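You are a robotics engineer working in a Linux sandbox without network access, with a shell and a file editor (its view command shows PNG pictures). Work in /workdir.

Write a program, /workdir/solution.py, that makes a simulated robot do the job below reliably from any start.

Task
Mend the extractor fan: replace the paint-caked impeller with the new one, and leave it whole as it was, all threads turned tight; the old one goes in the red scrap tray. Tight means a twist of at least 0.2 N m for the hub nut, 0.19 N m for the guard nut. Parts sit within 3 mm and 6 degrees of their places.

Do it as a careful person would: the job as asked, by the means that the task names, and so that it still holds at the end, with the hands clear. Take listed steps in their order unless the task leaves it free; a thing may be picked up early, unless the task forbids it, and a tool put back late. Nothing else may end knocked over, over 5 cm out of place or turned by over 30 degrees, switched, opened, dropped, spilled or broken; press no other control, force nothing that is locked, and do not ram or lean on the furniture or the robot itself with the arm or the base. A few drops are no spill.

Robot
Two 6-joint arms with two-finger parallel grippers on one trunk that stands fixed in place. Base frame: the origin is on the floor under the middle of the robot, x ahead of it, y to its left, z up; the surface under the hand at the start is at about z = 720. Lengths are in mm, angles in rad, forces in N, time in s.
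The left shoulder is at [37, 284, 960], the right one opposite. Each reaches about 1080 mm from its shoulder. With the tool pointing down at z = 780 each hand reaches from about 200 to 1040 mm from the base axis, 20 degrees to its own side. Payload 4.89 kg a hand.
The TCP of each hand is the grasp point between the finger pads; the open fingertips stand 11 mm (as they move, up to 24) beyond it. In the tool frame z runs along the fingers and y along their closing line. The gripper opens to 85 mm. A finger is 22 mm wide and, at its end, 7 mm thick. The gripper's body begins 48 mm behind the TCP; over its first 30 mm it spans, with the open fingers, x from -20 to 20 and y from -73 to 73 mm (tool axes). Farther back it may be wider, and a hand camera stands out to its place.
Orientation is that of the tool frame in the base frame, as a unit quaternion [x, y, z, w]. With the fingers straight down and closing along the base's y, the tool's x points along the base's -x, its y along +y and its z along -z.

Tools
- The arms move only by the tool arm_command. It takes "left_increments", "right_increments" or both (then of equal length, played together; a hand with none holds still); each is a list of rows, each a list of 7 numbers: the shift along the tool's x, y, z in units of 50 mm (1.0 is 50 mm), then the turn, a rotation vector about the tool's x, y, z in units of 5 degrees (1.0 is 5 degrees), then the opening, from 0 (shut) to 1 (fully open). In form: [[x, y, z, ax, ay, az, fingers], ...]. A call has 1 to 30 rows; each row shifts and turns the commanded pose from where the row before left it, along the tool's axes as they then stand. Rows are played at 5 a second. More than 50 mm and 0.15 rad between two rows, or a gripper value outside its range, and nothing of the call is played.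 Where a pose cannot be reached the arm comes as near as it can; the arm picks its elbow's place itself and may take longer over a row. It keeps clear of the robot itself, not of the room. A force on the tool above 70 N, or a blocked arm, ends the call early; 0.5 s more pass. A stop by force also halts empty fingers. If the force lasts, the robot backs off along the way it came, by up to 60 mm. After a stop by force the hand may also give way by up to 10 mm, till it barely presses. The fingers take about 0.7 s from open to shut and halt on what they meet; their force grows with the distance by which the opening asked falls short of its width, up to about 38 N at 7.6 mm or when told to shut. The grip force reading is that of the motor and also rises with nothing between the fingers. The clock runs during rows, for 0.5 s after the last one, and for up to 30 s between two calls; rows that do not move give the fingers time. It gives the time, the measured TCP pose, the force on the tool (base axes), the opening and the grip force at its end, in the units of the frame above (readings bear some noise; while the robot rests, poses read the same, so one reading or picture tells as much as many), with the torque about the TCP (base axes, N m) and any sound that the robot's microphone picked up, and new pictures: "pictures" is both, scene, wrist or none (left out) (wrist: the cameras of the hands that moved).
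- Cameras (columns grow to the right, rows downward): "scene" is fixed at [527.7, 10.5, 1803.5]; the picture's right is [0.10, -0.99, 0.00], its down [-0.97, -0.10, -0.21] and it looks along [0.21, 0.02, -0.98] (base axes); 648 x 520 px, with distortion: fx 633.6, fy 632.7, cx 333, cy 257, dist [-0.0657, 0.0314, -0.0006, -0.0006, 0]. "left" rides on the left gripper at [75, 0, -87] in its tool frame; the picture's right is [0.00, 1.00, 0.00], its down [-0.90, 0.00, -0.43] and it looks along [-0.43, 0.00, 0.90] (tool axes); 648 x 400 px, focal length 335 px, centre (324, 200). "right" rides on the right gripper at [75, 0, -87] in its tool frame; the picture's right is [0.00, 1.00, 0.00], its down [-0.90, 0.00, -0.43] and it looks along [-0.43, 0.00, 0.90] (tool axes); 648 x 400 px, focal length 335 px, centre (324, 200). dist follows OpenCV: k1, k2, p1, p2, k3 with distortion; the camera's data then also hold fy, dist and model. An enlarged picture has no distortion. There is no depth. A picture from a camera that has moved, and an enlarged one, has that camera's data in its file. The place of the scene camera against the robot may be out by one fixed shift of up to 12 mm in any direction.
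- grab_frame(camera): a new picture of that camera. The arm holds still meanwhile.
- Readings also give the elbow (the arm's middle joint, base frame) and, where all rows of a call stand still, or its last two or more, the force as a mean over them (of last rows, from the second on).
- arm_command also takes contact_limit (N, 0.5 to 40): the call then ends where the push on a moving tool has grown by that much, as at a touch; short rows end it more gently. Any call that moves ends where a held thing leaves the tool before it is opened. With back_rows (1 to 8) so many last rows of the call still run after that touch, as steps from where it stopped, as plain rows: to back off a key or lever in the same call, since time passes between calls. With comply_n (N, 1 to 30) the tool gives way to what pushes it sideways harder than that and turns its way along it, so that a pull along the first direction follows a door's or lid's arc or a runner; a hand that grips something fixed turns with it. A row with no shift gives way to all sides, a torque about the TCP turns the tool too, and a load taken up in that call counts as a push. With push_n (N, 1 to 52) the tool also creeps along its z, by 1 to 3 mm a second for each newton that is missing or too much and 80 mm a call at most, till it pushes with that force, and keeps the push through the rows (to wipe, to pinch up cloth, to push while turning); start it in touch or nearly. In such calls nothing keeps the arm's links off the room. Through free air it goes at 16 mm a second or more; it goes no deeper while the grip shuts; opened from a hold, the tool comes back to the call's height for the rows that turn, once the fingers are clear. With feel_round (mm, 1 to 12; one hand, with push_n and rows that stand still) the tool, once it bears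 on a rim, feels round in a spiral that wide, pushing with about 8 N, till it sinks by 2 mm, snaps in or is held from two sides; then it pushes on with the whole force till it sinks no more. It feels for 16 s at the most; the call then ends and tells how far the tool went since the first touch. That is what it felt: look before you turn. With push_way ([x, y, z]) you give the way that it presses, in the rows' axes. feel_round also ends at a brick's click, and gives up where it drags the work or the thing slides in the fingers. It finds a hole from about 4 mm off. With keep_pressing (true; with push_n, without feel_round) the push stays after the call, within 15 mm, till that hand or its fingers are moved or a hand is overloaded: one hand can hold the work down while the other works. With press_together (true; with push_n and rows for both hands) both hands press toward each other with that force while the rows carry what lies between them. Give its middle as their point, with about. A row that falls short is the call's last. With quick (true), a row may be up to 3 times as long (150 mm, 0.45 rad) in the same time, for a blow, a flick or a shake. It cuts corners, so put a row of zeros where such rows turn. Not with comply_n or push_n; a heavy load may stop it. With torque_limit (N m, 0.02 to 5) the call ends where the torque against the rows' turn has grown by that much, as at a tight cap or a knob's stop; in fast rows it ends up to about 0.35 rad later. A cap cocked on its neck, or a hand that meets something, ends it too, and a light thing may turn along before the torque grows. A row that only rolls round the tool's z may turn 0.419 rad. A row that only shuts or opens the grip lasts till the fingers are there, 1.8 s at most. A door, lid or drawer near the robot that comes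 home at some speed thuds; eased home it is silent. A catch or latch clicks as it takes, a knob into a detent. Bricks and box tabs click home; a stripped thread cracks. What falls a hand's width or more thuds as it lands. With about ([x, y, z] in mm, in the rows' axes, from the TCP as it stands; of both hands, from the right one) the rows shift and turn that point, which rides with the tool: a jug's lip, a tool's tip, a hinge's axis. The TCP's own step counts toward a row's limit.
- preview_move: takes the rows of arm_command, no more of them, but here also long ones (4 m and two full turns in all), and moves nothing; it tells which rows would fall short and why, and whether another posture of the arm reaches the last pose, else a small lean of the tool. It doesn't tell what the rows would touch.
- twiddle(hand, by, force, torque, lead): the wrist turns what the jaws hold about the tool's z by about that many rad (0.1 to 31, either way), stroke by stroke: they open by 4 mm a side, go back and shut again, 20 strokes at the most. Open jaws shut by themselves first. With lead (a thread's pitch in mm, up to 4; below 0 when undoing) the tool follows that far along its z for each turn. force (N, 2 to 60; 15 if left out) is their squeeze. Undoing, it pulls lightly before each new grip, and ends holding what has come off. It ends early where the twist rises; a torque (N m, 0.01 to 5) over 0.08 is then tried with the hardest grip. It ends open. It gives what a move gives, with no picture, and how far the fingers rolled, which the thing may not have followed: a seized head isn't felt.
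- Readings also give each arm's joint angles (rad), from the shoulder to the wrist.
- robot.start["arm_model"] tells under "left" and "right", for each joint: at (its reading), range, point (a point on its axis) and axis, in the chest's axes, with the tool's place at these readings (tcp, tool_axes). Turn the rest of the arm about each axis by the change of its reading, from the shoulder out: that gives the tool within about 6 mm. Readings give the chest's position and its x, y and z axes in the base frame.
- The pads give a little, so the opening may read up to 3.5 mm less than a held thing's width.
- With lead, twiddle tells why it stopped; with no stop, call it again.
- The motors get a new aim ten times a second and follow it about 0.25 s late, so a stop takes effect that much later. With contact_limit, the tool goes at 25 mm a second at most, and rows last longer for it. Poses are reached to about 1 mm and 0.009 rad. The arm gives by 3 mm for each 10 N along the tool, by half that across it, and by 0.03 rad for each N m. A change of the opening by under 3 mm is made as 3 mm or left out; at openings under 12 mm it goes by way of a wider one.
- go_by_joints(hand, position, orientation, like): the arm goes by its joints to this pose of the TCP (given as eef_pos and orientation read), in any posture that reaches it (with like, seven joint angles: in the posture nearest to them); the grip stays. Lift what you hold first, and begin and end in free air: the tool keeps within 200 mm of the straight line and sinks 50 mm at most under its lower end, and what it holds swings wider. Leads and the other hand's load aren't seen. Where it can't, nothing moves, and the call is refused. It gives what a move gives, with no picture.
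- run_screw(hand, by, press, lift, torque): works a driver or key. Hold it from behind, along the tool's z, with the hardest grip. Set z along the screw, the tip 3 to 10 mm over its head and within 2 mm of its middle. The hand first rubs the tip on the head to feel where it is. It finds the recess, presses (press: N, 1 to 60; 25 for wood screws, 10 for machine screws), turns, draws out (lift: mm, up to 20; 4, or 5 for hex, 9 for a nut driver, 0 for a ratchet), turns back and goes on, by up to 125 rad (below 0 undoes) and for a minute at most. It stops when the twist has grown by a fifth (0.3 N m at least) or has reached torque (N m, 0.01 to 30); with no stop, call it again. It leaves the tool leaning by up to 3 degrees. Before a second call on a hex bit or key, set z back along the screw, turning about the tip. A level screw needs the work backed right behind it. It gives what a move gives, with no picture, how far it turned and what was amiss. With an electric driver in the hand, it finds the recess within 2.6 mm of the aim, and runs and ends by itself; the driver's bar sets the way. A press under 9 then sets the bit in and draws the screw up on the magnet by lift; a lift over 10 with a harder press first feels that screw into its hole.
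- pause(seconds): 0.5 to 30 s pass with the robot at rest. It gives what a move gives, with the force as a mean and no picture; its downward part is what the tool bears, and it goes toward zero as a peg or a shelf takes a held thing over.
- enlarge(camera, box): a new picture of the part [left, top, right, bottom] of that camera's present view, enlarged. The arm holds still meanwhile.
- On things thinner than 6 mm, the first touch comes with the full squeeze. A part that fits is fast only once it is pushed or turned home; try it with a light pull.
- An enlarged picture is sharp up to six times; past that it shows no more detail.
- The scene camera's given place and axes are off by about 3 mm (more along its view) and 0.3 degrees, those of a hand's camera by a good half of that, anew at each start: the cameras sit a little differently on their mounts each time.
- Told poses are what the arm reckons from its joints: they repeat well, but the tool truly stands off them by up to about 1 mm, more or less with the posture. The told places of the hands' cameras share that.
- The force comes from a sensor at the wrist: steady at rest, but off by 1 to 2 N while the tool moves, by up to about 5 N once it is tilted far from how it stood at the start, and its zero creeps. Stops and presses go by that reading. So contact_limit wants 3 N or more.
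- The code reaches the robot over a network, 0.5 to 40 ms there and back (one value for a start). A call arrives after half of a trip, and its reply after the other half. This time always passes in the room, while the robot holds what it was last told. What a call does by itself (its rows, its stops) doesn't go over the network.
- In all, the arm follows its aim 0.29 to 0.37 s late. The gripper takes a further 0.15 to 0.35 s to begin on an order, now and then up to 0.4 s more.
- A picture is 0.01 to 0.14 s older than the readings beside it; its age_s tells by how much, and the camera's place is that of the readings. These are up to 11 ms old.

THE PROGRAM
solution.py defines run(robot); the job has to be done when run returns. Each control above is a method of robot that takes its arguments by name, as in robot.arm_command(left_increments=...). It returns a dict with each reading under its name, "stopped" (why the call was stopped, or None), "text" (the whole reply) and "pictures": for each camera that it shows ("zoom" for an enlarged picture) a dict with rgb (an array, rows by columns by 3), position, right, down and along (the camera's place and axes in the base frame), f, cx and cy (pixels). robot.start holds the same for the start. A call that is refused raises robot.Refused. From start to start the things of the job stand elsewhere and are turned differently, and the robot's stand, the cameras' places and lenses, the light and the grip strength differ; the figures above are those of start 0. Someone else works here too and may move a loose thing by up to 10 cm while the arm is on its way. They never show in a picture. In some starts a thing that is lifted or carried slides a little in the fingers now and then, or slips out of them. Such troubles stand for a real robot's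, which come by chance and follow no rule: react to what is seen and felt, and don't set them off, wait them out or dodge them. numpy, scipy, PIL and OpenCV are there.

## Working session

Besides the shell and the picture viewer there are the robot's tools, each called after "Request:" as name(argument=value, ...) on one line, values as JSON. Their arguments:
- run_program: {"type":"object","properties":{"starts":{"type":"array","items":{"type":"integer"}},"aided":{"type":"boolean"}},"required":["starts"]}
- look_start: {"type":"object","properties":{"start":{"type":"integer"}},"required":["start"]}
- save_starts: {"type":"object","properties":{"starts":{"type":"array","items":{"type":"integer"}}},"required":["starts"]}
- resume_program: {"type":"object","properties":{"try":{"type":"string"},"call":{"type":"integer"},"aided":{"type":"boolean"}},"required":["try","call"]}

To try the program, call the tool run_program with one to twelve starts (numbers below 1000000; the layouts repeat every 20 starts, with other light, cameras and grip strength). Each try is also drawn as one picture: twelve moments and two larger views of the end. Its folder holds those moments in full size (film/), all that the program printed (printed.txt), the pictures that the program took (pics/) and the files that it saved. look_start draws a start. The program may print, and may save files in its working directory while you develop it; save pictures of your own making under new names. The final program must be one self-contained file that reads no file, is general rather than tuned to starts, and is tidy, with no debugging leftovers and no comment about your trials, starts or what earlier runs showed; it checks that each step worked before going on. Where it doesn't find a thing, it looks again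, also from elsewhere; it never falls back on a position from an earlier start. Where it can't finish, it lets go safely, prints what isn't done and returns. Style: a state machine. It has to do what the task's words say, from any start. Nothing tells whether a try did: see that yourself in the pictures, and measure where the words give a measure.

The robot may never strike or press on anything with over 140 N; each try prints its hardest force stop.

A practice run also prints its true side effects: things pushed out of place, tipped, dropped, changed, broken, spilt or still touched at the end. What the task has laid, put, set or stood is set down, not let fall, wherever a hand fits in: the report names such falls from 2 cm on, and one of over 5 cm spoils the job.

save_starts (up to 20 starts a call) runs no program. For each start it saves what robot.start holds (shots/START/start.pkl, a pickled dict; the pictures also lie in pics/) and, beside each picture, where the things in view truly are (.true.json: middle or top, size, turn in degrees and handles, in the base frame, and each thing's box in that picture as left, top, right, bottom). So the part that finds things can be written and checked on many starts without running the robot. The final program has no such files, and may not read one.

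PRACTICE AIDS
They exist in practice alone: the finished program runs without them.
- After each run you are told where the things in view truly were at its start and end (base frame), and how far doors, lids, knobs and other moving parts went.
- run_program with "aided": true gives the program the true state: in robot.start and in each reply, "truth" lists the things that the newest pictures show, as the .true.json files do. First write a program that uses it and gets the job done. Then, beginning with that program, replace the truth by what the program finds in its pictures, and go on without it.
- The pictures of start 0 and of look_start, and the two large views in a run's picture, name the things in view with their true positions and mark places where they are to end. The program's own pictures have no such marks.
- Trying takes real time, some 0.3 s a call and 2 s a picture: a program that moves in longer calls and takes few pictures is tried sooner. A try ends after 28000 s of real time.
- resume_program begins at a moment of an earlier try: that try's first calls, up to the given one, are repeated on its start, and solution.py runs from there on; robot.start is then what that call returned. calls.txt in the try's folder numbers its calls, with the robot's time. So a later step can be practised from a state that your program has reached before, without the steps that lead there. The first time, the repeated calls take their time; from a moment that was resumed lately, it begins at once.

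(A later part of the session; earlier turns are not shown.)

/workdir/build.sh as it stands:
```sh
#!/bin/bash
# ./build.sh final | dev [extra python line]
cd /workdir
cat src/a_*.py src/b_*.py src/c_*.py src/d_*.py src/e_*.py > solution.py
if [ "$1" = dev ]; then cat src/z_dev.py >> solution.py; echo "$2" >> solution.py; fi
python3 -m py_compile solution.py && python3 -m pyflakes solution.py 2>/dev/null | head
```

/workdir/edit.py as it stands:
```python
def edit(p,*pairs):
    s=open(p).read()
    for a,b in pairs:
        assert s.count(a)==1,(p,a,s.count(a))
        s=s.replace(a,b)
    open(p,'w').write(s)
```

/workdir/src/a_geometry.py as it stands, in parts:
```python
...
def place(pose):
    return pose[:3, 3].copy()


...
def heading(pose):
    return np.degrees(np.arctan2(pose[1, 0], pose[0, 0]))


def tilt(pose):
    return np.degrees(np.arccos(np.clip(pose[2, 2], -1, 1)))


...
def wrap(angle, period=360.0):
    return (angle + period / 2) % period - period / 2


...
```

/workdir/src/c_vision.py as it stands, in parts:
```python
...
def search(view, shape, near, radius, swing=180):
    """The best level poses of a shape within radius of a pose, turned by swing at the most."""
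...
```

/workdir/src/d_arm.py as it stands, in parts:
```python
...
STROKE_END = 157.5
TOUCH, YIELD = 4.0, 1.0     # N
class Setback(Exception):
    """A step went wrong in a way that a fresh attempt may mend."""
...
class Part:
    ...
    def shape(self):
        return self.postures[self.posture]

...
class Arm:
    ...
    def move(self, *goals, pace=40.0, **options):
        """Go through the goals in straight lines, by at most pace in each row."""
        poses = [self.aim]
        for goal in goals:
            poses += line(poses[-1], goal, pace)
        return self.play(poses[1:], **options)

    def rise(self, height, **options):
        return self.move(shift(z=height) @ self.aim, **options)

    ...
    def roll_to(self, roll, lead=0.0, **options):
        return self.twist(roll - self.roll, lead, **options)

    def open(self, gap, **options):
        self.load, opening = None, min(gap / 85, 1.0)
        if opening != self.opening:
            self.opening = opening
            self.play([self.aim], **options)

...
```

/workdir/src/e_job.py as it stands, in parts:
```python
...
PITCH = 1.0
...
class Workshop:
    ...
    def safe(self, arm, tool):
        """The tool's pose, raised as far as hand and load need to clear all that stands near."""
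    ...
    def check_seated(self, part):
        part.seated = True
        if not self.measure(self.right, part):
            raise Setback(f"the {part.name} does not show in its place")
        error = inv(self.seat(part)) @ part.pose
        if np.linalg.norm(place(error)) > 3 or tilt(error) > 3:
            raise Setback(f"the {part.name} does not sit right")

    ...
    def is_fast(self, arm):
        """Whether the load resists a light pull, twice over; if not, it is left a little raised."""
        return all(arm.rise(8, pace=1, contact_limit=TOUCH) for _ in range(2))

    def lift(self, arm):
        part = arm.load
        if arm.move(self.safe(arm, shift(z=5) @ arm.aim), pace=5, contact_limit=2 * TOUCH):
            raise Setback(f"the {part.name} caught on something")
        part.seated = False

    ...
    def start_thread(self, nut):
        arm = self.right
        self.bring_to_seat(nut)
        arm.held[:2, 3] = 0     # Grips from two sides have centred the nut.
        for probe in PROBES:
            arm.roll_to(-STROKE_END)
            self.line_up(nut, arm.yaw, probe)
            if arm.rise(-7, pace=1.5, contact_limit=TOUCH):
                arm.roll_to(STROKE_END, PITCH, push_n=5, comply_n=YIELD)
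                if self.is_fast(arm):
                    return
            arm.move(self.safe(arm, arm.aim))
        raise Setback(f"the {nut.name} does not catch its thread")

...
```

```bash
cd /workdir; sed -n '215,262p;511,600p' runs/036_start228/log.txt | grep -v search | cut -c1-175
```

```text
  #179 r regrip<unscrew             t=298.9 n1 [ 825.  -181.4  839.8] e [-0.7 -0.8 -0.2] [-0.3  0.2 -0.5] F [1.1, -0.3, 0.0] Tz -0.01 gap 38.8 j6 -157 
  #180 r regrip<unscrew             t=302.3 n14 [ 824.8 -181.   839.6] e [-0.9 -0.4 -0.4] [ 0.1  0.  -0.5] F [0.9, -0.2, -0.3] Tz -0.01 gap 38.8 j6 157 
  #181 r open<shut_on               t=303.7 n1 [ 824.7 -180.8  839.7] e [-1.  -0.2 -0.3] [ 0.2  0.1 -0.5] F [0.6, 0.6, 0.1] Tz -0.02 gap 26.0 j6 157 
  #182 r roll_to<unscrew            t=307.6 n14 [ 824.9 -180.3  840.7] e [0.2 0.5 0.1] [-0.1  0.2  0.4] F [1.0, 0.5, -0.1] Tz -0.01 gap 26.0 j6 -158 
            T guard nut1 (825.0, -181.0, 819.0, -58.0, 0)
  #183 r is_fast<unscrew            t=310.0 n9 [ 825.  -180.2  849.2] e [0.1 0.1 0.5] [ 0.   0.1 -0.2] F [0.8, 0.0, -0.5] Tz -0.02 gap 26.0 j6 -158 
            T guard nut1 (825.0, -181.0, 828.0, -58.0, 0)
  #184 r lift<put_aside             t=311.2 n3 [ 824.8 -180.1  860.6] e [-0.1  0.2  0.1] [ 0.   0.1 -0.2] F [0.8, 0.2, -0.5] Tz -0.03 gap 26.0 j6 -158 
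            T guard nut1 (825.0, -181.0, 839.0, -58.0, 0)
  #185 r travel<put_aside           t=312.3 n2 [ 824.8 -180.1  860.5] e [-0.1  0.2 -0. ] [ 0.2  0.3 -0.2] F [0.7, 0.2, -0.6] Tz -0.02 gap 26.0 j6 -158 
  #186 r roll_to<travel             t=314.3 n7 [ 825.  -180.5  860.5] e [ 0.1 -0.2  0. ] [-0.1  0.1 -0.1] F [1.1, 0.3, -0.3] Tz 0.0 gap 26.0 j6 0 
            T guard nut1 (824.0, -181.0, 839.0, 145.0, 0)
  #188 r travel<put_aside           t=317.8 n18 [ 703.9 -308.5  768.8] e [148.1 156.4   1.3] [-0.   0.3  4.1] F [1.0, 0.3, 0.0] Tz -0.01 gap 0.0 j6 -6 
            T guard nut1 (722.0, -291.0, 736.0, 175.0, 0)
!! SETBACK take off the second guard nut : Setback('the second guard nut slipped out of the fingers')
  #189 r open<release               t=319.2 n1 [ 703.9 -308.5  768.9] e [ 0.  -0.1  0. ] [-0.1  0.1  0. ] F [1.1, 0.4, 0.0] Tz -0.01 gap 44.9 j6 -6 
  #190 r release<recover            t=320.0 n1 [ 704.  -308.8  798.9] e [-0.  -0.3  0. ] [-0.1  0.1  0. ] F [0.6, 0.8, -0.2] Tz -0.01 gap 44.9 j6 -6 
== STATE take off the second guard nut call 190 real 353
  #191 r travel<visit_housing       t=323.0 n12 [824.5 -94.4 892.6] e [-0.4  0.  -0.3] [-0.2  0.  -0.1] F [1.1, 0.1, -0.1] Tz -0.01 gap 44.9 j6 14 
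      fit follow_housing<visit_housing BASE_PLATE v [22] [824.61 -94.63 727.87   0.   -89.82] d [-0.28 -0.18 -0.  ] stray 0.44 share 1.00
  #194 r open<measure               t=325.0 n1 [824.6 -94.6 892.8] e [ 0.1 -0.2  0.2] [ 0.1 -0.1  0. ] F [1.2, 0.2, -0.3] Tz -0.02 gap 44.9 j6 14 
  #195 r travel<measure             t=328.2 n13 [ 703.9 -308.3  823.2] e [ 0.8  0.2 -1. ] [ 0.3  0.1 -0.3] F [1.0, 0.3, 0.1] Tz 0.0 gap 44.9 j6 -82 
  #198 r measure<pick               t=331.9 n10 [ 703.2 -308.8  824.3] e [ 0.1 -0.3  0.1] [ 0.  -0.3  0.2] F [1.6, 0.6, 0.0] Tz -0.01 gap 44.9 j6 -2 
      fit identify<measure GUARD_NUT[0] v [23, 24] [ 718.8  -294.73  719.66    2.73  153.87] d [ 0.86 -0.36 -0.43] stray 1.03 share 0.70
      fit identify<measure GUARD_NUT[1] v [23, 24] [ 717.67 -298.54  732.77    5.57  153.84] d [1.2 0.5 0.1] stray 1.31 share 0.61
      fit identify<measure GUARD_NUT[2] v [23, 24] [ 717.04 -295.78  731.3     3.58 -147.85] d [ 1.12  0.69 -0.32] stray 1.85 share 0.57
  #201 r grip<pick                  t=338.4 n20 [ 718.4 -294.2  751.4] e [ 0.  -0.8  1.8] [-0.2 -0.1  0.3] F [1.4, -0.4, 0.3] Tz -0.02 gap 44.9 j6 0 stopped in row 20 (right h
      fit grip<pick GUARD_NUT[0] v [25] [ 718.8  -294.59  719.65    2.72  153.87] d [ 0.    0.15 -0.01] stray 0.15 share 0.87
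!! SETBACK take off the second guard nut : Setback('the fingers did not get round the second guard nut')
  #204 r open<release               t=341.0 n1 [ 718.3 -294.2  751.5] e [-0.1  0.   0.1] [ 0. -0.  0.] F [1.3, -0.4, 0.1] Tz -0.01 gap 64.8 j6 0 
  #205 r release<recover            t=341.8 n1 [ 718.2 -292.9  781.6] e [ 0.3 -0.1  0.2] [ 0.  -0.1  0. ] F [1.1, 0.0, -0.7] Tz -0.03 gap 64.8 j6 0 
== STATE take off the second guard nut call 205 real 369
  #206 r travel<visit_housing       t=344.8 n12 [824.7 -93.8 893.1] e [-0.2  0.6  0.2] [-0.1  0.   0.2] F [1.0, -0.4, 0.0] Tz -0.02 gap 64.8 j6 14 
      fit follow_housing<visit_housing BASE_PLATE v [26] [824.7  -94.94 727.87   0.   -89.85] d [-0.19 -0.49 -0.  ] stray 0.56 share 1.00
  #209 r open<measure               t=347.2 n1 [824.7 -93.9 893.1] e [ 0.  -0.1  0. ] [ 0.  -0.1 -0.1] F [1.1, -0.2, -0.1] Tz -0.02 gap 45.6 j6 14 
  #210 r travel<measure             t=350.4 n13 [ 716.6 -290.9  804.2] e [-1.  -0.  -0.4] [ 0.3 -0.  -0.5] F [1.2, 0.3, -0.1] Tz -0.01 gap 45.6 j6 -79 
  #213 r measure<pick               t=354.1 n10 [ 717.8 -290.3  804.5] e [ 0.2  0.6 -0.1] [-0.3  0.   0.3] F [1.2, -0.2, 0.2] Tz -0.02 gap 45.6 j6 1 
      fit identify<measure GUARD_NUT[0] v [27, 28] [ 721.78 -290.63  727.67    0.82  153.84] d [-0.23 -0.29  0.76] stray 0.84 share 0.99
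== STATE tighten the hub nut call 433 real 702
  #434 r travel<visit_housing       t=696.7 n4 [824.9 -94.3 893.1] e [0.  0.1 0.2] [ 0.3  0.1 -0.2] F [1.2, 0.1, -0.8] Tz 0.0 gap 56.8 j6 14 
      fit follow_housing<visit_housing BASE_PLATE v [67] [824.45 -94.68 727.87   0.   -89.79] d [-0.44 -0.24 -0.  ] stray 0.66 share 1.00
  #437 r open<measure               t=699.0 n1 [825.  -94.3 892.9] e [ 0.1  0.  -0.2] [0.  0.1 0. ] F [0.9, -0.1, -0.8] Tz 0.0 gap 45.6 j6 14 
  #438 r travel<measure             t=702.2 n13 [ 556.4 -205.9  804. ] e [ 0.3 -1.1 -0.7] [-0.  -0.2  0.3] F [1.1, 0.3, -0.4] Tz 0.0 gap 45.6 j6 -71 
  #441 r measure<pick               t=706.1 n11 [ 556.4 -205.2  805.4] e [ 0.3 -0.4  0.7] [-0.3  0.2 -0.1] F [1.7, 0.2, -0.6] Tz 0.0 gap 45.6 j6 9 
      fit identify<measure HUB_NUT[0] v [68, 69] [ 555.67 -204.29  719.65    1.25  143.89] d [0.38 0.19 0.81] stray 0.91 share 0.99
      fit identify<measure HUB_NUT[1] v [68, 69] [ 559.17 -203.5   720.24   13.81  143.26] d [ 3.84  1.28 -0.98] stray 4.17 share 0.67
      fit identify<measure HUB_NUT[2] v [68, 69] [ 555.44 -204.28  717.46    5.32  178.99] d [-0.26  0.57  0.37] stray 2.19 share 0.73
  #444 r grip<pick                  t=711.1 n14 [ 554.8 -204.8  749.4] e [-0.9 -0.5  0.5] [-0.3 -0.1 -0.1] F [1.1, 0.2, -0.2] Tz 0.02 gap 45.6 j6 9 
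      fit grip<pick HUB_NUT[0] v [70] [ 555.64 -204.54  719.65    0.02  143.89] d [-0.03 -0.25  0.01] stray 0.25 share 1.00
  #447 r open<shut_on               t=714.2 n1 [ 554.8 -204.8  749.5] e [-0.9 -0.5  0.6] [-0.3 -0.1 -0.1] F [1.0, 0.2, -0.4] Tz 0.01 gap 28.1 j6 9 
            T hub nut (555.0, -205.0, 728.0, 134.0, 1)
  #448 r open<regrip                t=715.4 n1 [ 554.8 -204.9  749.5] e [ 0.  -0.1  0. ] [-0. -0.  0.] F [1.1, 0.2, -0.4] Tz 0.0 gap 38.8 j6 9 
            T hub nut (555.0, -205.0, 728.0, 134.0, 0)
  #449 r regrip<grip                t=716.3 n1 [ 554.8 -204.8  748.5] e [ 0.   0.  -0.4] [ 0.1  0.2 -0. ] F [1.3, 0.0, -0.7] Tz 0.02 gap 38.8 j6 9 
  #450 r regrip<grip                t=717.7 n4 [ 554.8 -204.8  748.5] e [ 0.   0.  -0.4] [-0.2  0.2  0.3] F [1.2, 0.2, -0.9] Tz 0.01 gap 38.8 j6 -81 
  #451 r open<shut_on               t=719.1 n1 [ 554.8 -204.7  748.6] e [ 0.   0.1 -0.3] [-0.2  0.1  0.3] F [1.2, 0.2, -0.6] Tz 0.0 gap 28.1 j6 -81 
            T hub nut (555.0, -205.0, 728.0, 134.0, 1)
      fit grip<pick HUB_NUT[0] v [71] [ 554.79 -204.39  719.67    0.04    0.  ] d [-0.01  0.41  0.02] stray 0.41 share 0.96
  #454 r is_fast<unscrew            t=722.6 n9 [ 555.2 -204.5  756.9] e [0.4 0.2 0.3] [-0.  0. -0.] F [1.0, 0.2, -0.8] Tz -0.01 gap 28.1 j6 -81 
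            T hub nut (555.0, -205.0, 736.0, 134.0, 1)
  #455 r lift<bring_to_seat         t=723.9 n3 [ 555.  -204.5  767.1] e [0.2 0.2 0.3] [-0.  0. -0.] F [1.2, 0.6, -0.8] Tz 0.0 gap 28.1 j6 -81 
            T hub nut (555.0, -205.0, 747.0, 134.0, 1)
  #456 r travel<bring_to_seat       t=727.7 n16 [825.2 -96.3 860.1] e [ 0.7 -1.9  0.3] [ 0.6  0.  -0.2] F [0.9, 0.4, -0.6] Tz 0.0 gap 28.1 j6 14 
            T hub nut (825.0, -96.0, 839.0, 44.0, 1)
      fit follow_housing<bring_to_seat BASE_PLATE v [72] [824.76 -94.95 727.87   0.   -89.82] d [-0.13 -0.5  -0.  ] stray 0.60 share 1.00
      fit bring_to_seat<start_thread HUB_NUT[0] v [73] [825.65 -96.15 831.29   0.69 -90.28] d [-0.04 -0.    0.02] stray 0.05 share 1.00
  #461 r roll_to<start_thread       t=732.3 n8 [825.4 -96.3 860.4] e [0.2 0.  0.3] [-0.1  0.1 -0. ] F [1.1, 0.3, -0.8] Tz 0.01 gap 28.1 j6 -157 
            T hub nut (825.0, -97.0, 840.0, -145.0, 0)
  #462 r settle<line_up             t=733.8 n4 [825.1 -95.1 820. ] e [ 0.2 -0.7  0.2] [-0.2  0.1 -0. ] F [1.2, 0.1, -0.6] Tz 0.0 gap 28.1 j6 -157 
            T hub nut (825.0, -96.0, 799.0, -145.0, 1)
  #463 r settle<line_up             t=734.8 n2 [824.9 -94.1 819.6] e [ 0.   0.3 -0.2] [-0.2  0.1 -0. ] F [0.9, -0.1, -0.8] Tz 0.01 gap 28.1 j6 -157 
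            T hub nut (825.0, -95.0, 799.0, -145.0, 1)
  #464 r settle<line_up             t=735.8 n2 [825.1 -94.3 820.4] e [0.2 0.1 0.6] [-0.2  0.1 -0. ] F [1.2, 0.3, -0.2] Tz 0.01 gap 28.1 j6 -157 
            T hub nut (825.0, -95.0, 800.0, -145.0, 1)
  #465 r settle<line_up             t=736.6 n1 [825.  -94.4 819.9] e [0.1 0.  0.1] [-0.2  0.1 -0. ] F [1.4, 0.3, -0.4] Tz 0.01 gap 28.1 j6 -157 
            T hub nut (825.0, -95.0, 799.0, -145.0, 1)
  #466 r start_thread<put_on_nut    t=738.3 n5 [825.  -94.6 814.6] e [ 0.1 -0.2  1.8] [ 0.1 -0.2 -0. ] F [0.1, -0.1, 3.0] Tz 0.0 gap 28.1 j6 -157 
            T hub nut (825.0, -95.0, 794.0, -145.0, 0)
  #467 r start_thread<put_on_nut    t=739.3 n2 [825.4 -94.5 860. ] e [ 0.5 -0.1  0.2] [ 0.1 -0.2 -0. ] F [1.0, 0.4, -0.4] Tz -0.01 gap 28.1 j6 -157 
            T new impeller (822.0, -100.0, 768.0, -90.0, 0)
            T hub nut (825.0, -95.0, 839.0, -145.0, 0)
            T fan housing (822.0, -96.0, 770.0, -90.0, 0)
  #468 r roll_to<start_thread       t=740.1 n1 [825.3 -94.2 860. ] e [0.4 0.2 0.2] [ 0.1 -0.2  0. ] F [1.0, 0.3, -1.3] Tz 0.01 gap 28.1 j6 -158 
  #469 r settle<line_up             t=741.5 n4 [826.5 -94.2 819.6] e [ 0.4  0.2 -0.2] [ 0.1 -0.2  0. ] F [0.9, 0.3, -0.6] Tz 0.01 gap 28.1 j6 -158 
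            T hub nut (827.0, -95.0, 799.0, -145.0, 0)
  #470 r settle<line_up             t=742.6 n2 [826.1 -94.3 820.1] e [0.  0.1 0.3] [-0.2  0.1  0. ] F [0.9, 0.1, -0.5] Tz 0.0 gap 28.1 j6 -158 
            T hub nut (826.0, -95.0, 799.0, -145.0, 0)
  #471 r settle<line_up             t=743.6 n2 [826.3 -94.2 819.8] e [0.2 0.2 0. ] [-0.2  0.1  0. ] F [1.1, 0.2, -0.4] Tz 0.02 gap 28.1 j6 -158 
  #472 r settle<line_up             t=744.4 n1 [826.4 -94.2 819.8] e [0.3 0.2 0. ] [-0.2  0.1  0. ] F [1.3, 0.3, -0.3] Tz 0.0 gap 28.1 j6 -158 
  #473 r start_thread<put_on_nut    t=746.3 n5 [826.4 -94.3 815.6] e [0.3 0.1 2.8] [-0.2  0.1  0. ] F [0.9, 0.4, 0.2] Tz 0.0 gap 28.1 j6 -158 stopped in row 5 (right hand): th
            T hub nut (827.0, -95.0, 795.0, -145.0, 0)
  #474 r roll_to<start_thread       t=750.1 n14 [826.9 -95.1 815.7] e [ 0.5 -0.8  1. ] [ 0.8 -0.3 -0.1] F [2.4, 0.6, 4.5] Tz 0.01 gap 28.1 j6 157 
            T hub nut (827.0, -95.0, 795.0, -100.0, 0)
  #475 r is_fast<start_thread       t=752.5 n9 [826.4 -95.3 819.7] e [-0.5 -0.2 -4. ] [-0. -0.  0.] F [1.4, 0.6, -0.7] Tz 0.0 gap 28.1 j6 157 
            T hub nut (826.0, -96.0, 799.0, -100.0, 0)
  #476 r start_thread<put_on_nut    t=753.4 n1 [826.5 -95.3 855.9] e [-0.4 -0.2 -3.9] [ 0.   0.3 -0.1] F [1.1, 0.3, -1.0] Tz 0.0 gap 28.1 j6 157 
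            T hub nut (826.0, -96.0, 835.0, -100.0, 1)
  #477 r roll_to<start_thread       t=756.8 n14 [826.9 -94.8 855.9] e [ 0.   0.3 -3.9] [-0.1  0.5 -0.2] F [1.1, 0.3, -0.9] Tz 0.02 gap 28.1 j6 -157 
            T hub nut (827.0, -95.0, 835.0, -145.0, 0)
  #478 r settle<line_up             t=758.2 n4 [822.6 -94.8 816.3] e [-1.1 -0.4 -3.5] [-0.1  0.1 -0.4] F [0.7, -2.1, -0.6] Tz 0.01 gap 28.1 j6 -157 
            T hub nut (822.0, -95.0, 796.0, -144.0, 0)
  #479 r settle<line_up             t=759.2 n2 [823.4 -93.8 818.5] e [-0.3  0.6 -1.3] [-0.1  0.1  0.1] F [1.0, 0.6, -0.6] Tz 0.02 gap 28.1 j6 -157 
            T hub nut (823.0, -94.0, 798.0, -144.0, 0)
  #480 r settle<line_up             t=760.3 n2 [823.5 -93.9 818.5] e [-0.2  0.5 -1.3] [-0.1  0.1  0.1] F [1.4, 0.5, -0.6] Tz 0.01 gap 28.1 j6 -157 
  #481 r settle<line_up             t=761.1 n1 [823.4 -93.9 818.4] e [-0.3  0.5 -1.4] [-0.1  0.1  0.1] F [1.5, 0.5, -0.8] Tz 0.01 gap 28.1 j6 -157 
  #482 r start_thread<put_on_nut    t=762.6 n5 [823.4 -94.8 815. ] e [-0.3 -0.4  2.2] [-0.2  0.1  0.1] F [1.4, -0.1, -0.1] Tz 0.0 gap 28.1 j6 -157 stopped in row 5 (right hand
            T new impeller (822.0, -99.0, 768.0, -90.0, 0)
            T hub nut (822.0, -95.0, 794.0, -140.0, 0)
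            T fan housing (822.0, -95.0, 770.0, -90.0, 0)
  #483 r roll_to<start_thread       t=766.5 n14 [823.  -94.3 813.8] e [-0.4  0.5 -0.3] [ 0.1 -0.5 -0.1] F [3.8, 1.3, 5.0] Tz 0.03 gap 28.1 j6 158 
            T hub nut (822.0, -95.0, 793.0, -95.0, 0)
  #484 r is_fast<start_thread       t=767.9 n9 [822.9 -94.4 813.8] e [-0.1 -0.1 -8. ] [ 0.1 -0.1 -0.1] F [4.7, 2.5, -0.5] Tz -0.01 gap 28.1 j6 158 stopped in row 5 (right hand
  #485 r is_fast<start_thread       t=769.2 n9 [822.9 -94.4 813.8] e [ 0.  0. -8.] [ 0.  0. -0.] F [4.5, 2.1, -0.6] Tz -0.01 gap 28.1 j6 158 stopped in row 4 (right hand): the
  #486 r open<regrip                t=770.5 n1 [821.5 -94.3 813.9] e [-1.4  0.1  0.1] [ 0. -0. -0.] F [1.4, 0.3, -0.8] Tz 0.01 gap 38.8 j6 158 
  #487 r regrip<screw_home          t=771.3 n1 [821.4 -94.2 814.7] e [-1.5  0.2  0.5] [-0.2 -0.1 -0. ] F [0.9, 0.6, -0.5] Tz 0.01 gap 38.8 j6 158 
  #488 r regrip<screw_home          t=774.8 n14 [821.4 -94.7 814.7] e [-1.5 -0.3  0.5] [-0.3  0.1  0.2] F [1.6, 0.2, -0.5] Tz -0.01 gap 38.8 j6 -157 
  #489 r open<shut_on               t=776.2 n1 [821.3 -94.6 814.6] e [-1.6 -0.2  0.4] [-0.3  0.1  0.3] F [1.5, 0.3, -0.5] Tz 0.01 gap 28.1 j6 -158 
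  #490 r roll_to<screw_home         t=780.5 n14 [821.5 -95.6 813.6] e [ 0.2 -1.  -0.1] [-0.1 -0.3 -0. ] F [-1.6, 2.3, -1.1] Tz 0.02 gap 28.1 j6 158 
            T hub nut (822.0, -95.0, 792.0, -50.0, 0)
  #491 r open<regrip                t=782.2 n1 [822.  -96.3 814.8] e [ 0.5 -0.7  1.2] [ 0.  -0.  -0.1] F [1.2, 0.6, -0.4] Tz 0.0 gap 38.8 j6 158 
  #492 r regrip<screw_home          t=783.0 n1 [822.  -96.3 814.8] e [ 0.5 -0.7  1.6] [ 0.1  0.1 -0.1] F [0.9, 0.6, -0.6] Tz 0.01 gap 38.8 j6 157 
  #493 r regrip<screw_home          t=786.4 n14 [822.2 -96.3 814.5] e [ 0.7 -0.7  1.3] [-0.1 -0.1  0.1] F [1.2, 0.3, -0.6] Tz 0.0 gap 38.8 j6 -158 
```

```bash
cd /workdir; cat > thr.py <<'E'
import re,glob,sys,collections,numpy as np
runs=[f for p in sys.argv[1:] for f in sorted(glob.glob(f'runs/{p}_start*/log.txt'))]
ez=collections.defaultdict(list); probes=collections.Counter(); odd=[]
for f in runs:
    st=None;seq=[]
    def flush():
        if seq:
            probes[''.join(seq)]+=1
            if len(seq)>1: odd.append((f.split('/')[1],st,''.join(seq)))
    prev=''
    for l in open(f):
        if l.startswith('== '): flush(); seq=[]; st=l.split('call')[0][9:]
        if ' start_thread<put_on_nut' in l and l.startswith('  #') and 'settle' in prev:
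            e=[float(x) for x in re.search(r'e \[(.*?)\]',l)[1].split()]
            stop='stopped' in l; seq.append('T' if stop else '-'); ez['hub' in st].append((e[2],stop))
        if l.startswith('  #'): prev=l
print(probes); print(*odd,sep='\n')
for k,v in ez.items(): print('hub' if k else 'guard',np.percentile([e for e,s in v if s],[0,5,25,50,75,100]),[e for e,s in v if not s])
E
python3 thr.py 027 030 036; python3 - <<'E'
import re,glob,numpy as np
# true yaw of the new impeller: when seated, and at the end
for f in sorted(glob.glob('/workdir/runs/0[23][067]_start*/log.txt')):
    st='';out={}
    for l in open(f):
        if l.startswith('== STATE'): st=l.split('call')[0][9:].strip()
        m=re.match(r'\s+T new impeller \((.*)\)',l)
        if m:
            v=eval(m[1]); 
            if abs(v[2]-768)<1: out[st]=(v[3]+90+36)%72-36
    if out and any(abs(x)>1 for x in out.values()): print(f.split('/')[-2],out)
E
```

```text
Counter({'T': 104, '------': 1, '-TT': 1})
('036_start221', 'tighten the first guard nut ', '------')
('036_start228', 'tighten the hub nut ', '-TT')
hub [0.7  1.25 1.9  2.2  2.4  3.2 ] [1.8]
guard [-0.9    2.245  2.7    2.95   3.175  3.9  ] [-0.2, -0.4, -0.1, -0.3, -0.1, 0.1]
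027_start56 {'put on the new impeller': -5.0}
036_start213 {'put on the new impeller': -3.0, 'tighten the hub nut': -3.0, 'tighten the first guard nut': -4.0}
```

```bash
cd /workdir; for r in 027_start56 036_start213; do awk '/STATE put on the new/{p=1} /STATE tighten the hub/{p=0} p' runs/$r/log.txt | grep -v search | cut -c1-175; grep -m3 "IMPELLER" <(awk '/STATE take off the old/{p=1} p' runs/$r/log.txt | grep -v search); done
```

```text
== STATE put on the new impeller call 384 real 751
  #385 l travel<go_home             t=620.7 n15 [478.1 239.9 899.3] e [-1.9 -0.1 -0.7] [-0.2  0.3  0.1] F [0.2, 1.4, 1.0] Tz -0.05 gap 57.6 j6 -129 
  #386 r travel<visit_housing       t=624.9 n18 [ 823.5 -144.7  890.5] e [-0.4 -0.5 -1.2] [ 0.   0.  -0.2] F [0.0, 0.1, 0.0] Tz 0.0 gap 57.6 j6 11 
      fit follow_housing<visit_housing BASE_PLATE v [56] [ 823.87 -144.42  726.66    0.    -89.91] d [-0.06 -0.2  -0.  ] stray 0.29 share 1.00
  #389 r travel<measure             t=629.2 n13 [564.9 -86.4 813.1] e [-0.  -1.1  0.9] [-0.1 -0.1  0.2] F [0.3, 0.2, 0.6] Tz -0.02 gap 57.6 j6 -60 
  #392 r measure<pick               t=633.1 n11 [565.1 -84.7 811.8] e [ 0.2  0.6 -0.4] [-0.2  0.  -0.1] F [-0.1, 0.2, 0.1] Tz -0.01 gap 57.6 j6 21 
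      fit identify<measure IMPELLER v [57, 58] [564.81 -85.25 719.33   0.33 -16.68] d [ 0.59 -0.54 -0.61] stray 1.22 share 0.82
  #395 r grip<pick                  t=637.8 n14 [564.8 -84.9 756.5] e [-0.   0.4 -0.1] [-0.1  0.1  0.1] F [-0.6, 0.1, 1.0] Tz 0.0 gap 57.6 j6 21 
      fit grip<pick IMPELLER v [59] [565.05 -85.34 719.41   0.1  -16.61] d [ 0.24 -0.09  0.08] stray 0.38 share 0.84
  #398 r open<shut_on               t=640.9 n1 [564.8 -84.8 756.6] e [0.  0.5 0. ] [-0.1  0.1  0.1] F [-0.7, 0.0, 0.8] Tz -0.01 gap 36.4 j6 21 
      fit grip<pick IMPELLER v [60] [565.12 -85.32 719.44   0.1  -16.79] d [ 0.31 -0.07  0.11] stray 0.44 share 0.87
  #401 r lift<bring_to_seat         t=643.4 n4 [564.4 -84.8 773.9] e [-0.4  0.   0.1] [ 0.  0. -0.] F [0.3, 0.3, -0.9] Tz -0.02 gap 36.4 j6 21 
            T new impeller (569.0, -86.0, 749.0, -17.0, 0)
  #402 r travel<bring_to_seat       t=646.8 n14 [ 822.8 -145.3  865.7] e [-0.7 -1.4 -1.1] [-0.1  0.1  0.1] F [-0.9, 0.3, -0.7] Tz -0.02 gap 35.2 j6 10 
            T new impeller (827.0, -148.0, 841.0, -22.0, 0)
      fit follow_housing<bring_to_seat BASE_PLATE v [61] [ 823.79 -144.56  726.66    0.    -89.86] d [-0.14 -0.33  0.  ] stray 0.54 share 1.00
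      fit bring_to_seat<put_on IMPELLER v [62] [ 822.9  -145.49  828.62    0.15  -17.14] d [-0.02  0.04 -0.02] stray 0.42 share 0.53
  #407 r settle<line_up             t=650.5 n4 [ 823.8 -143.3  827.2] e [0.3 0.6 0.4] [ 0.2 -0.1 -0.5] F [0.0, 0.7, 0.4] Tz 0.0 gap 35.2 j6 12 
            T new impeller (828.0, -145.0, 803.0, -24.0, 0)
  #408 r settle<line_up             t=651.5 n2 [ 823.9 -143.4  827.7] e [0.4 0.5 0.9] [ 0.3 -0.1  0. ] F [-0.1, 0.1, -0.1] Tz -0.02 gap 35.2 j6 11 
            T new impeller (828.0, -145.0, 803.0, -23.0, 0)
  #409 r settle<line_up             t=652.5 n2 [ 823.4 -144.5  827.4] e [-0.1 -0.6  0.6] [ 0.3 -0.1  0. ] F [-0.1, 0.2, 0.6] Tz -0.01 gap 35.2 j6 11 
            T new impeller (828.0, -146.0, 803.0, -23.0, 0)
  #410 r settle<line_up             t=653.4 n1 [ 823.6 -143.6  826. ] e [ 0.1  0.3 -0.8] [-0.2  0.1  0. ] F [0.1, -0.3, 0.0] Tz -0.01 gap 35.2 j6 11 
            T new impeller (828.0, -146.0, 801.0, -23.0, 0)
  #411 r lower<put_on               t=658.0 n24 [ 823.6 -143.9  792.5] e [ 0.1  0.  11.9] [-0.1  0.1  0. ] F [-0.3, -0.4, 1.9] Tz -0.01 gap 35.2 j6 11 stopped in row 21 (right
            T new impeller (828.0, -146.0, 768.0, -23.0, 0)
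  #412 r open<release               t=659.3 n1 [ 823.5 -143.9  792.5] e [-0.1  0.   0. ] [ 0. -0.  0.] F [0.1, -0.3, 0.9] Tz -0.01 gap 55.2 j6 11 
  #413 r release<put_on             t=660.1 n1 [ 823.2 -143.6  822.4] e [-0.5  0.2 -0.1] [ 0. -0. -0.] F [-0.2, 0.3, 0.4] Tz -0.03 gap 55.2 j6 11 
  #414 r open<measure               t=661.5 n1 [ 823.7 -143.7  822.6] e [0.  0.1 0.1] [-0.  -0.1  0. ] F [0.1, 0.6, -0.1] Tz -0.03 gap 58.4 j6 11 
  #415 r travel<measure             t=664.7 n13 [ 823.7 -144.   854.7] e [-0.2  0.2  0. ] [ 0.2  0.1 -0.1] F [-0.4, 0.1, 0.4] Tz -0.02 gap 58.4 j6 -70 
  #418 r measure<check_seated       t=668.4 n10 [ 823.5 -144.1  854.6] e [-0.4  0.1 -0.1] [-0.  -0.1 -0.1] F [-0.2, -0.2, 0.3] Tz -0.02 gap 58.4 j6 10 
      fit identify<measure IMPELLER v [63, 64] [ 823.94 -144.33  755.12    0.28  -23.29] d [ 0.02 -0.   -0.22] stray 1.18 share 0.74
      fit identify<measure IMPELLER v [33, 34] [ 824.51 -144.24  755.52    0.33  -89.94] d [-1.09 -0.48  3.02] stray 3.56 share 0.64
      fit grip<pick IMPELLER v [35] [ 824.57 -144.62  755.55    0.16  -89.84] d [ 0.06 -0.38  0.03] stray 0.49 share 0.87
      fit grip<pick IMPELLER v [36] [ 824.51 -144.69  755.5     0.07  -89.83] d [-0.   -0.46 -0.02] stray 0.59 share 0.82
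== STATE put on the new impeller call 387 real 659
  #388 l travel<go_home             t=635.8 n15 [480.2 240.3 899.5] e [ 0.2  0.3 -0.5] [-0.3 -0.   0.1] F [0.4, -0.6, 1.4] Tz 0.1 gap 57.6 j6 -129 
  #389 r travel<visit_housing       t=640.0 n18 [ 825.1 -145.6  892. ] e [-0.1 -0.8 -0.2] [ 0.   0.  -0.1] F [0.1, -0.2, -0.1] Tz -0.01 gap 57.6 j6 10 
      fit follow_housing<visit_housing BASE_PLATE v [57] [ 824.89 -145.55  727.21    0.    -90.12] d [-0.31 -0.74 -0.  ] stray 0.83 share 0.93
  #392 r travel<measure             t=644.4 n13 [565.9 -85.5 812.5] e [-0.4 -0.3  0.3] [-0.3  0.1  0.2] F [0.3, 0.1, -0.2] Tz -0.01 gap 57.6 j6 -59 
  #395 r measure<pick               t=648.3 n11 [566.4 -85.1 812.5] e [0.1 0.1 0.3] [ 0.1 -0.1 -0. ] F [0.1, -0.9, -0.4] Tz -0.02 gap 57.6 j6 21 
      fit identify<measure IMPELLER v [58, 59] [566.42 -85.99 719.75   0.13 -12.33] d [-0.11  1.18 -0.16] stray 1.24 share 0.91
  #398 r grip<pick                  t=652.9 n14 [566.7 -85.7 756.6] e [ 0.3  0.3 -0.4] [ 0.1 -0.2  0.1] F [0.3, -0.1, -0.1] Tz 0.01 gap 57.6 j6 21 
      fit grip<pick IMPELLER v [60] [566.24 -85.96 719.77   0.05 -12.37] d [-0.18  0.04  0.02] stray 0.22 share 0.92
  #401 r open<shut_on               t=656.1 n1 [566.7 -85.7 756.8] e [ 0.3  0.3 -0.2] [ 0.1 -0.2  0.1] F [-0.1, -0.1, 0.3] Tz 0.0 gap 37.2 j6 21 
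            T new impeller (570.0, -86.0, 732.0, -12.0, 0)
      fit grip<pick IMPELLER v [61] [566.34 -85.55 719.85   0.04 -12.59] d [-0.08  0.44  0.11] stray 0.73 share 0.92
  #404 r lift<bring_to_seat         t=658.6 n4 [566.6 -85.8 773.7] e [-0.1 -0.1 -0.5] [-0.  0. -0.] F [0.0, -0.3, -0.8] Tz -0.02 gap 37.2 j6 21 
            T new impeller (570.0, -87.0, 749.0, -12.0, 0)
  #405 r travel<bring_to_seat       t=662.1 n14 [ 825.8 -146.2  866.7] e [-0.  -1.3 -0.5] [0.1 0.  0.1] F [-0.4, -0.1, -0.4] Tz -0.02 gap 36.9 j6 10 
            T new impeller (829.0, -147.0, 842.0, -13.0, 0)
      fit follow_housing<bring_to_seat BASE_PLATE v [62] [ 824.74 -144.78  727.21    0.    -89.99] d [-0.46  0.03 -0.  ] stray 0.69 share 1.00
      fit bring_to_seat<put_on IMPELLER v [63] [ 825.6  -145.74  829.31    0.34  -12.62] d [-0.02  0.01  0.05] stray 0.08 share 0.87
  #410 r settle<line_up             t=665.8 n4 [ 826.  -144.6  826.5] e [ 0.2  0.3 -0.7] [ 0.   0.2 -0.4] F [-0.3, 0.0, -0.3] Tz 0.0 gap 36.9 j6 16 
            T new impeller (829.0, -146.0, 802.0, -18.0, 0)
  #411 r settle<line_up             t=666.8 n2 [ 826.1 -144.9  827.1] e [ 0.3  0.  -0.1] [ 0.   0.1 -0.3] F [0.2, 0.3, -0.4] Tz 0.02 gap 36.5 j6 16 
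            T new impeller (829.0, -146.0, 802.0, -22.0, 0)
  #412 r settle<line_up             t=667.9 n2 [ 826.1 -144.9  827. ] e [ 0.3  0.  -0.2] [0.  0.1 0.3] F [-0.2, 0.1, -0.4] Tz 0.01 gap 36.5 j6 15 
            T new impeller (829.0, -146.0, 802.0, -21.0, 0)
  #413 r settle<line_up             t=668.7 n1 [ 826.1 -144.9  826.8] e [ 0.3  0.  -0.4] [0.  0.2 0.3] F [-0.1, -0.3, -0.3] Tz 0.01 gap 36.5 j6 15 
  #414 r lower<put_on               t=673.3 n24 [ 825.8 -144.9  792.8] e [ 0.   0.  12.2] [0.  0.1 0.3] F [0.2, 0.1, 0.9] Tz 0.0 gap 36.5 j6 15 stopped in row 20 (right hand):
            T new impeller (829.0, -146.0, 768.0, -21.0, 0)
  #415 r open<release               t=674.5 n1 [ 825.8 -144.9  792.8] e [0. 0. 0.] [-0. -0. -0.] F [0.3, -0.2, 0.1] Tz 0.01 gap 56.4 j6 15 
  #416 r release<put_on             t=675.4 n1 [ 825.8 -144.7  822.8] e [-0.1  0.2  0. ] [-0. -0. -0.] F [0.2, 0.9, -0.3] Tz -0.03 gap 56.4 j6 15 
  #417 r open<measure               t=676.8 n1 [ 825.6 -144.6  822.7] e [-0.3  0.3 -0.1] [-0. -0. -0.] F [-0.5, -0.1, -0.2] Tz -0.02 gap 59.3 j6 15 
  #418 r travel<measure             t=680.1 n13 [ 826.  -144.8  855.2] e [ 0.3 -0.1 -0. ] [ 0.2 -0.2 -0.2] F [0.6, -0.1, 0.0] Tz -0.02 gap 59.3 j6 -70 
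  #421 r measure<check_seated       t=683.8 n10 [ 825.2 -144.8  855.2] e [-0.5 -0.1 -0. ] [-0.2  0.  -0.3] F [-0.1, 0.3, 0.1] Tz -0.01 gap 59.3 j6 11 
      fit identify<measure IMPELLER v [64, 65] [ 825.5  -144.68  754.99    0.12  -21.62] d [ 0.38  0.08 -0.87] stray 1.44 share 0.81
      fit identify<measure IMPELLER v [41, 42] [ 825.28 -144.78  755.06    0.4   -90.14] d [ 0.08  0.03 -0.15] stray 0.58 share 0.87
      fit grip<pick IMPELLER v [43] [ 825.31 -144.87  755.23    0.14  -90.14] d [ 0.03 -0.09  0.17] stray 0.33 share 0.87
      fit grip<pick IMPELLER v [44] [ 825.27 -145.18  755.16    0.11  -90.06] d [-0.01 -0.41  0.1 ] stray 0.48 share 0.80
```

```bash
cd /workdir; python3 - <<'E'
from edit import edit
edit('src/e_job.py',
('''            if arm.rise(-7, pace=1.5, contact_limit=TOUCH):
                arm.roll_to(STROKE_END, PITCH, push_n=5, comply_n=YIELD)
                if self.is_fast(arm):
                    return
            arm.move(self.safe(arm, arm.aim))
''','''            if not arm.rise(-9, pace=1.4, contact_limit=TOUCH):
                raise Setback(f"the {nut.name} does not meet its thread")
            arm.roll_to(STROKE_END, PITCH, push_n=5, comply_n=YIELD)
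            if self.is_fast(arm):
                return
            self.lift(arm)
'''),
('''        if np.linalg.norm(place(error)) > 3 or tilt(error) > 3:
''','''        askew = abs(wrap(heading(error), part.shape.period)) if part.shape.period else 0
        if np.linalg.norm(place(error)) > 3 or tilt(error) > 3 or askew > 3.5:
'''))
E
./build.sh dev
```

```text
(no output)
```

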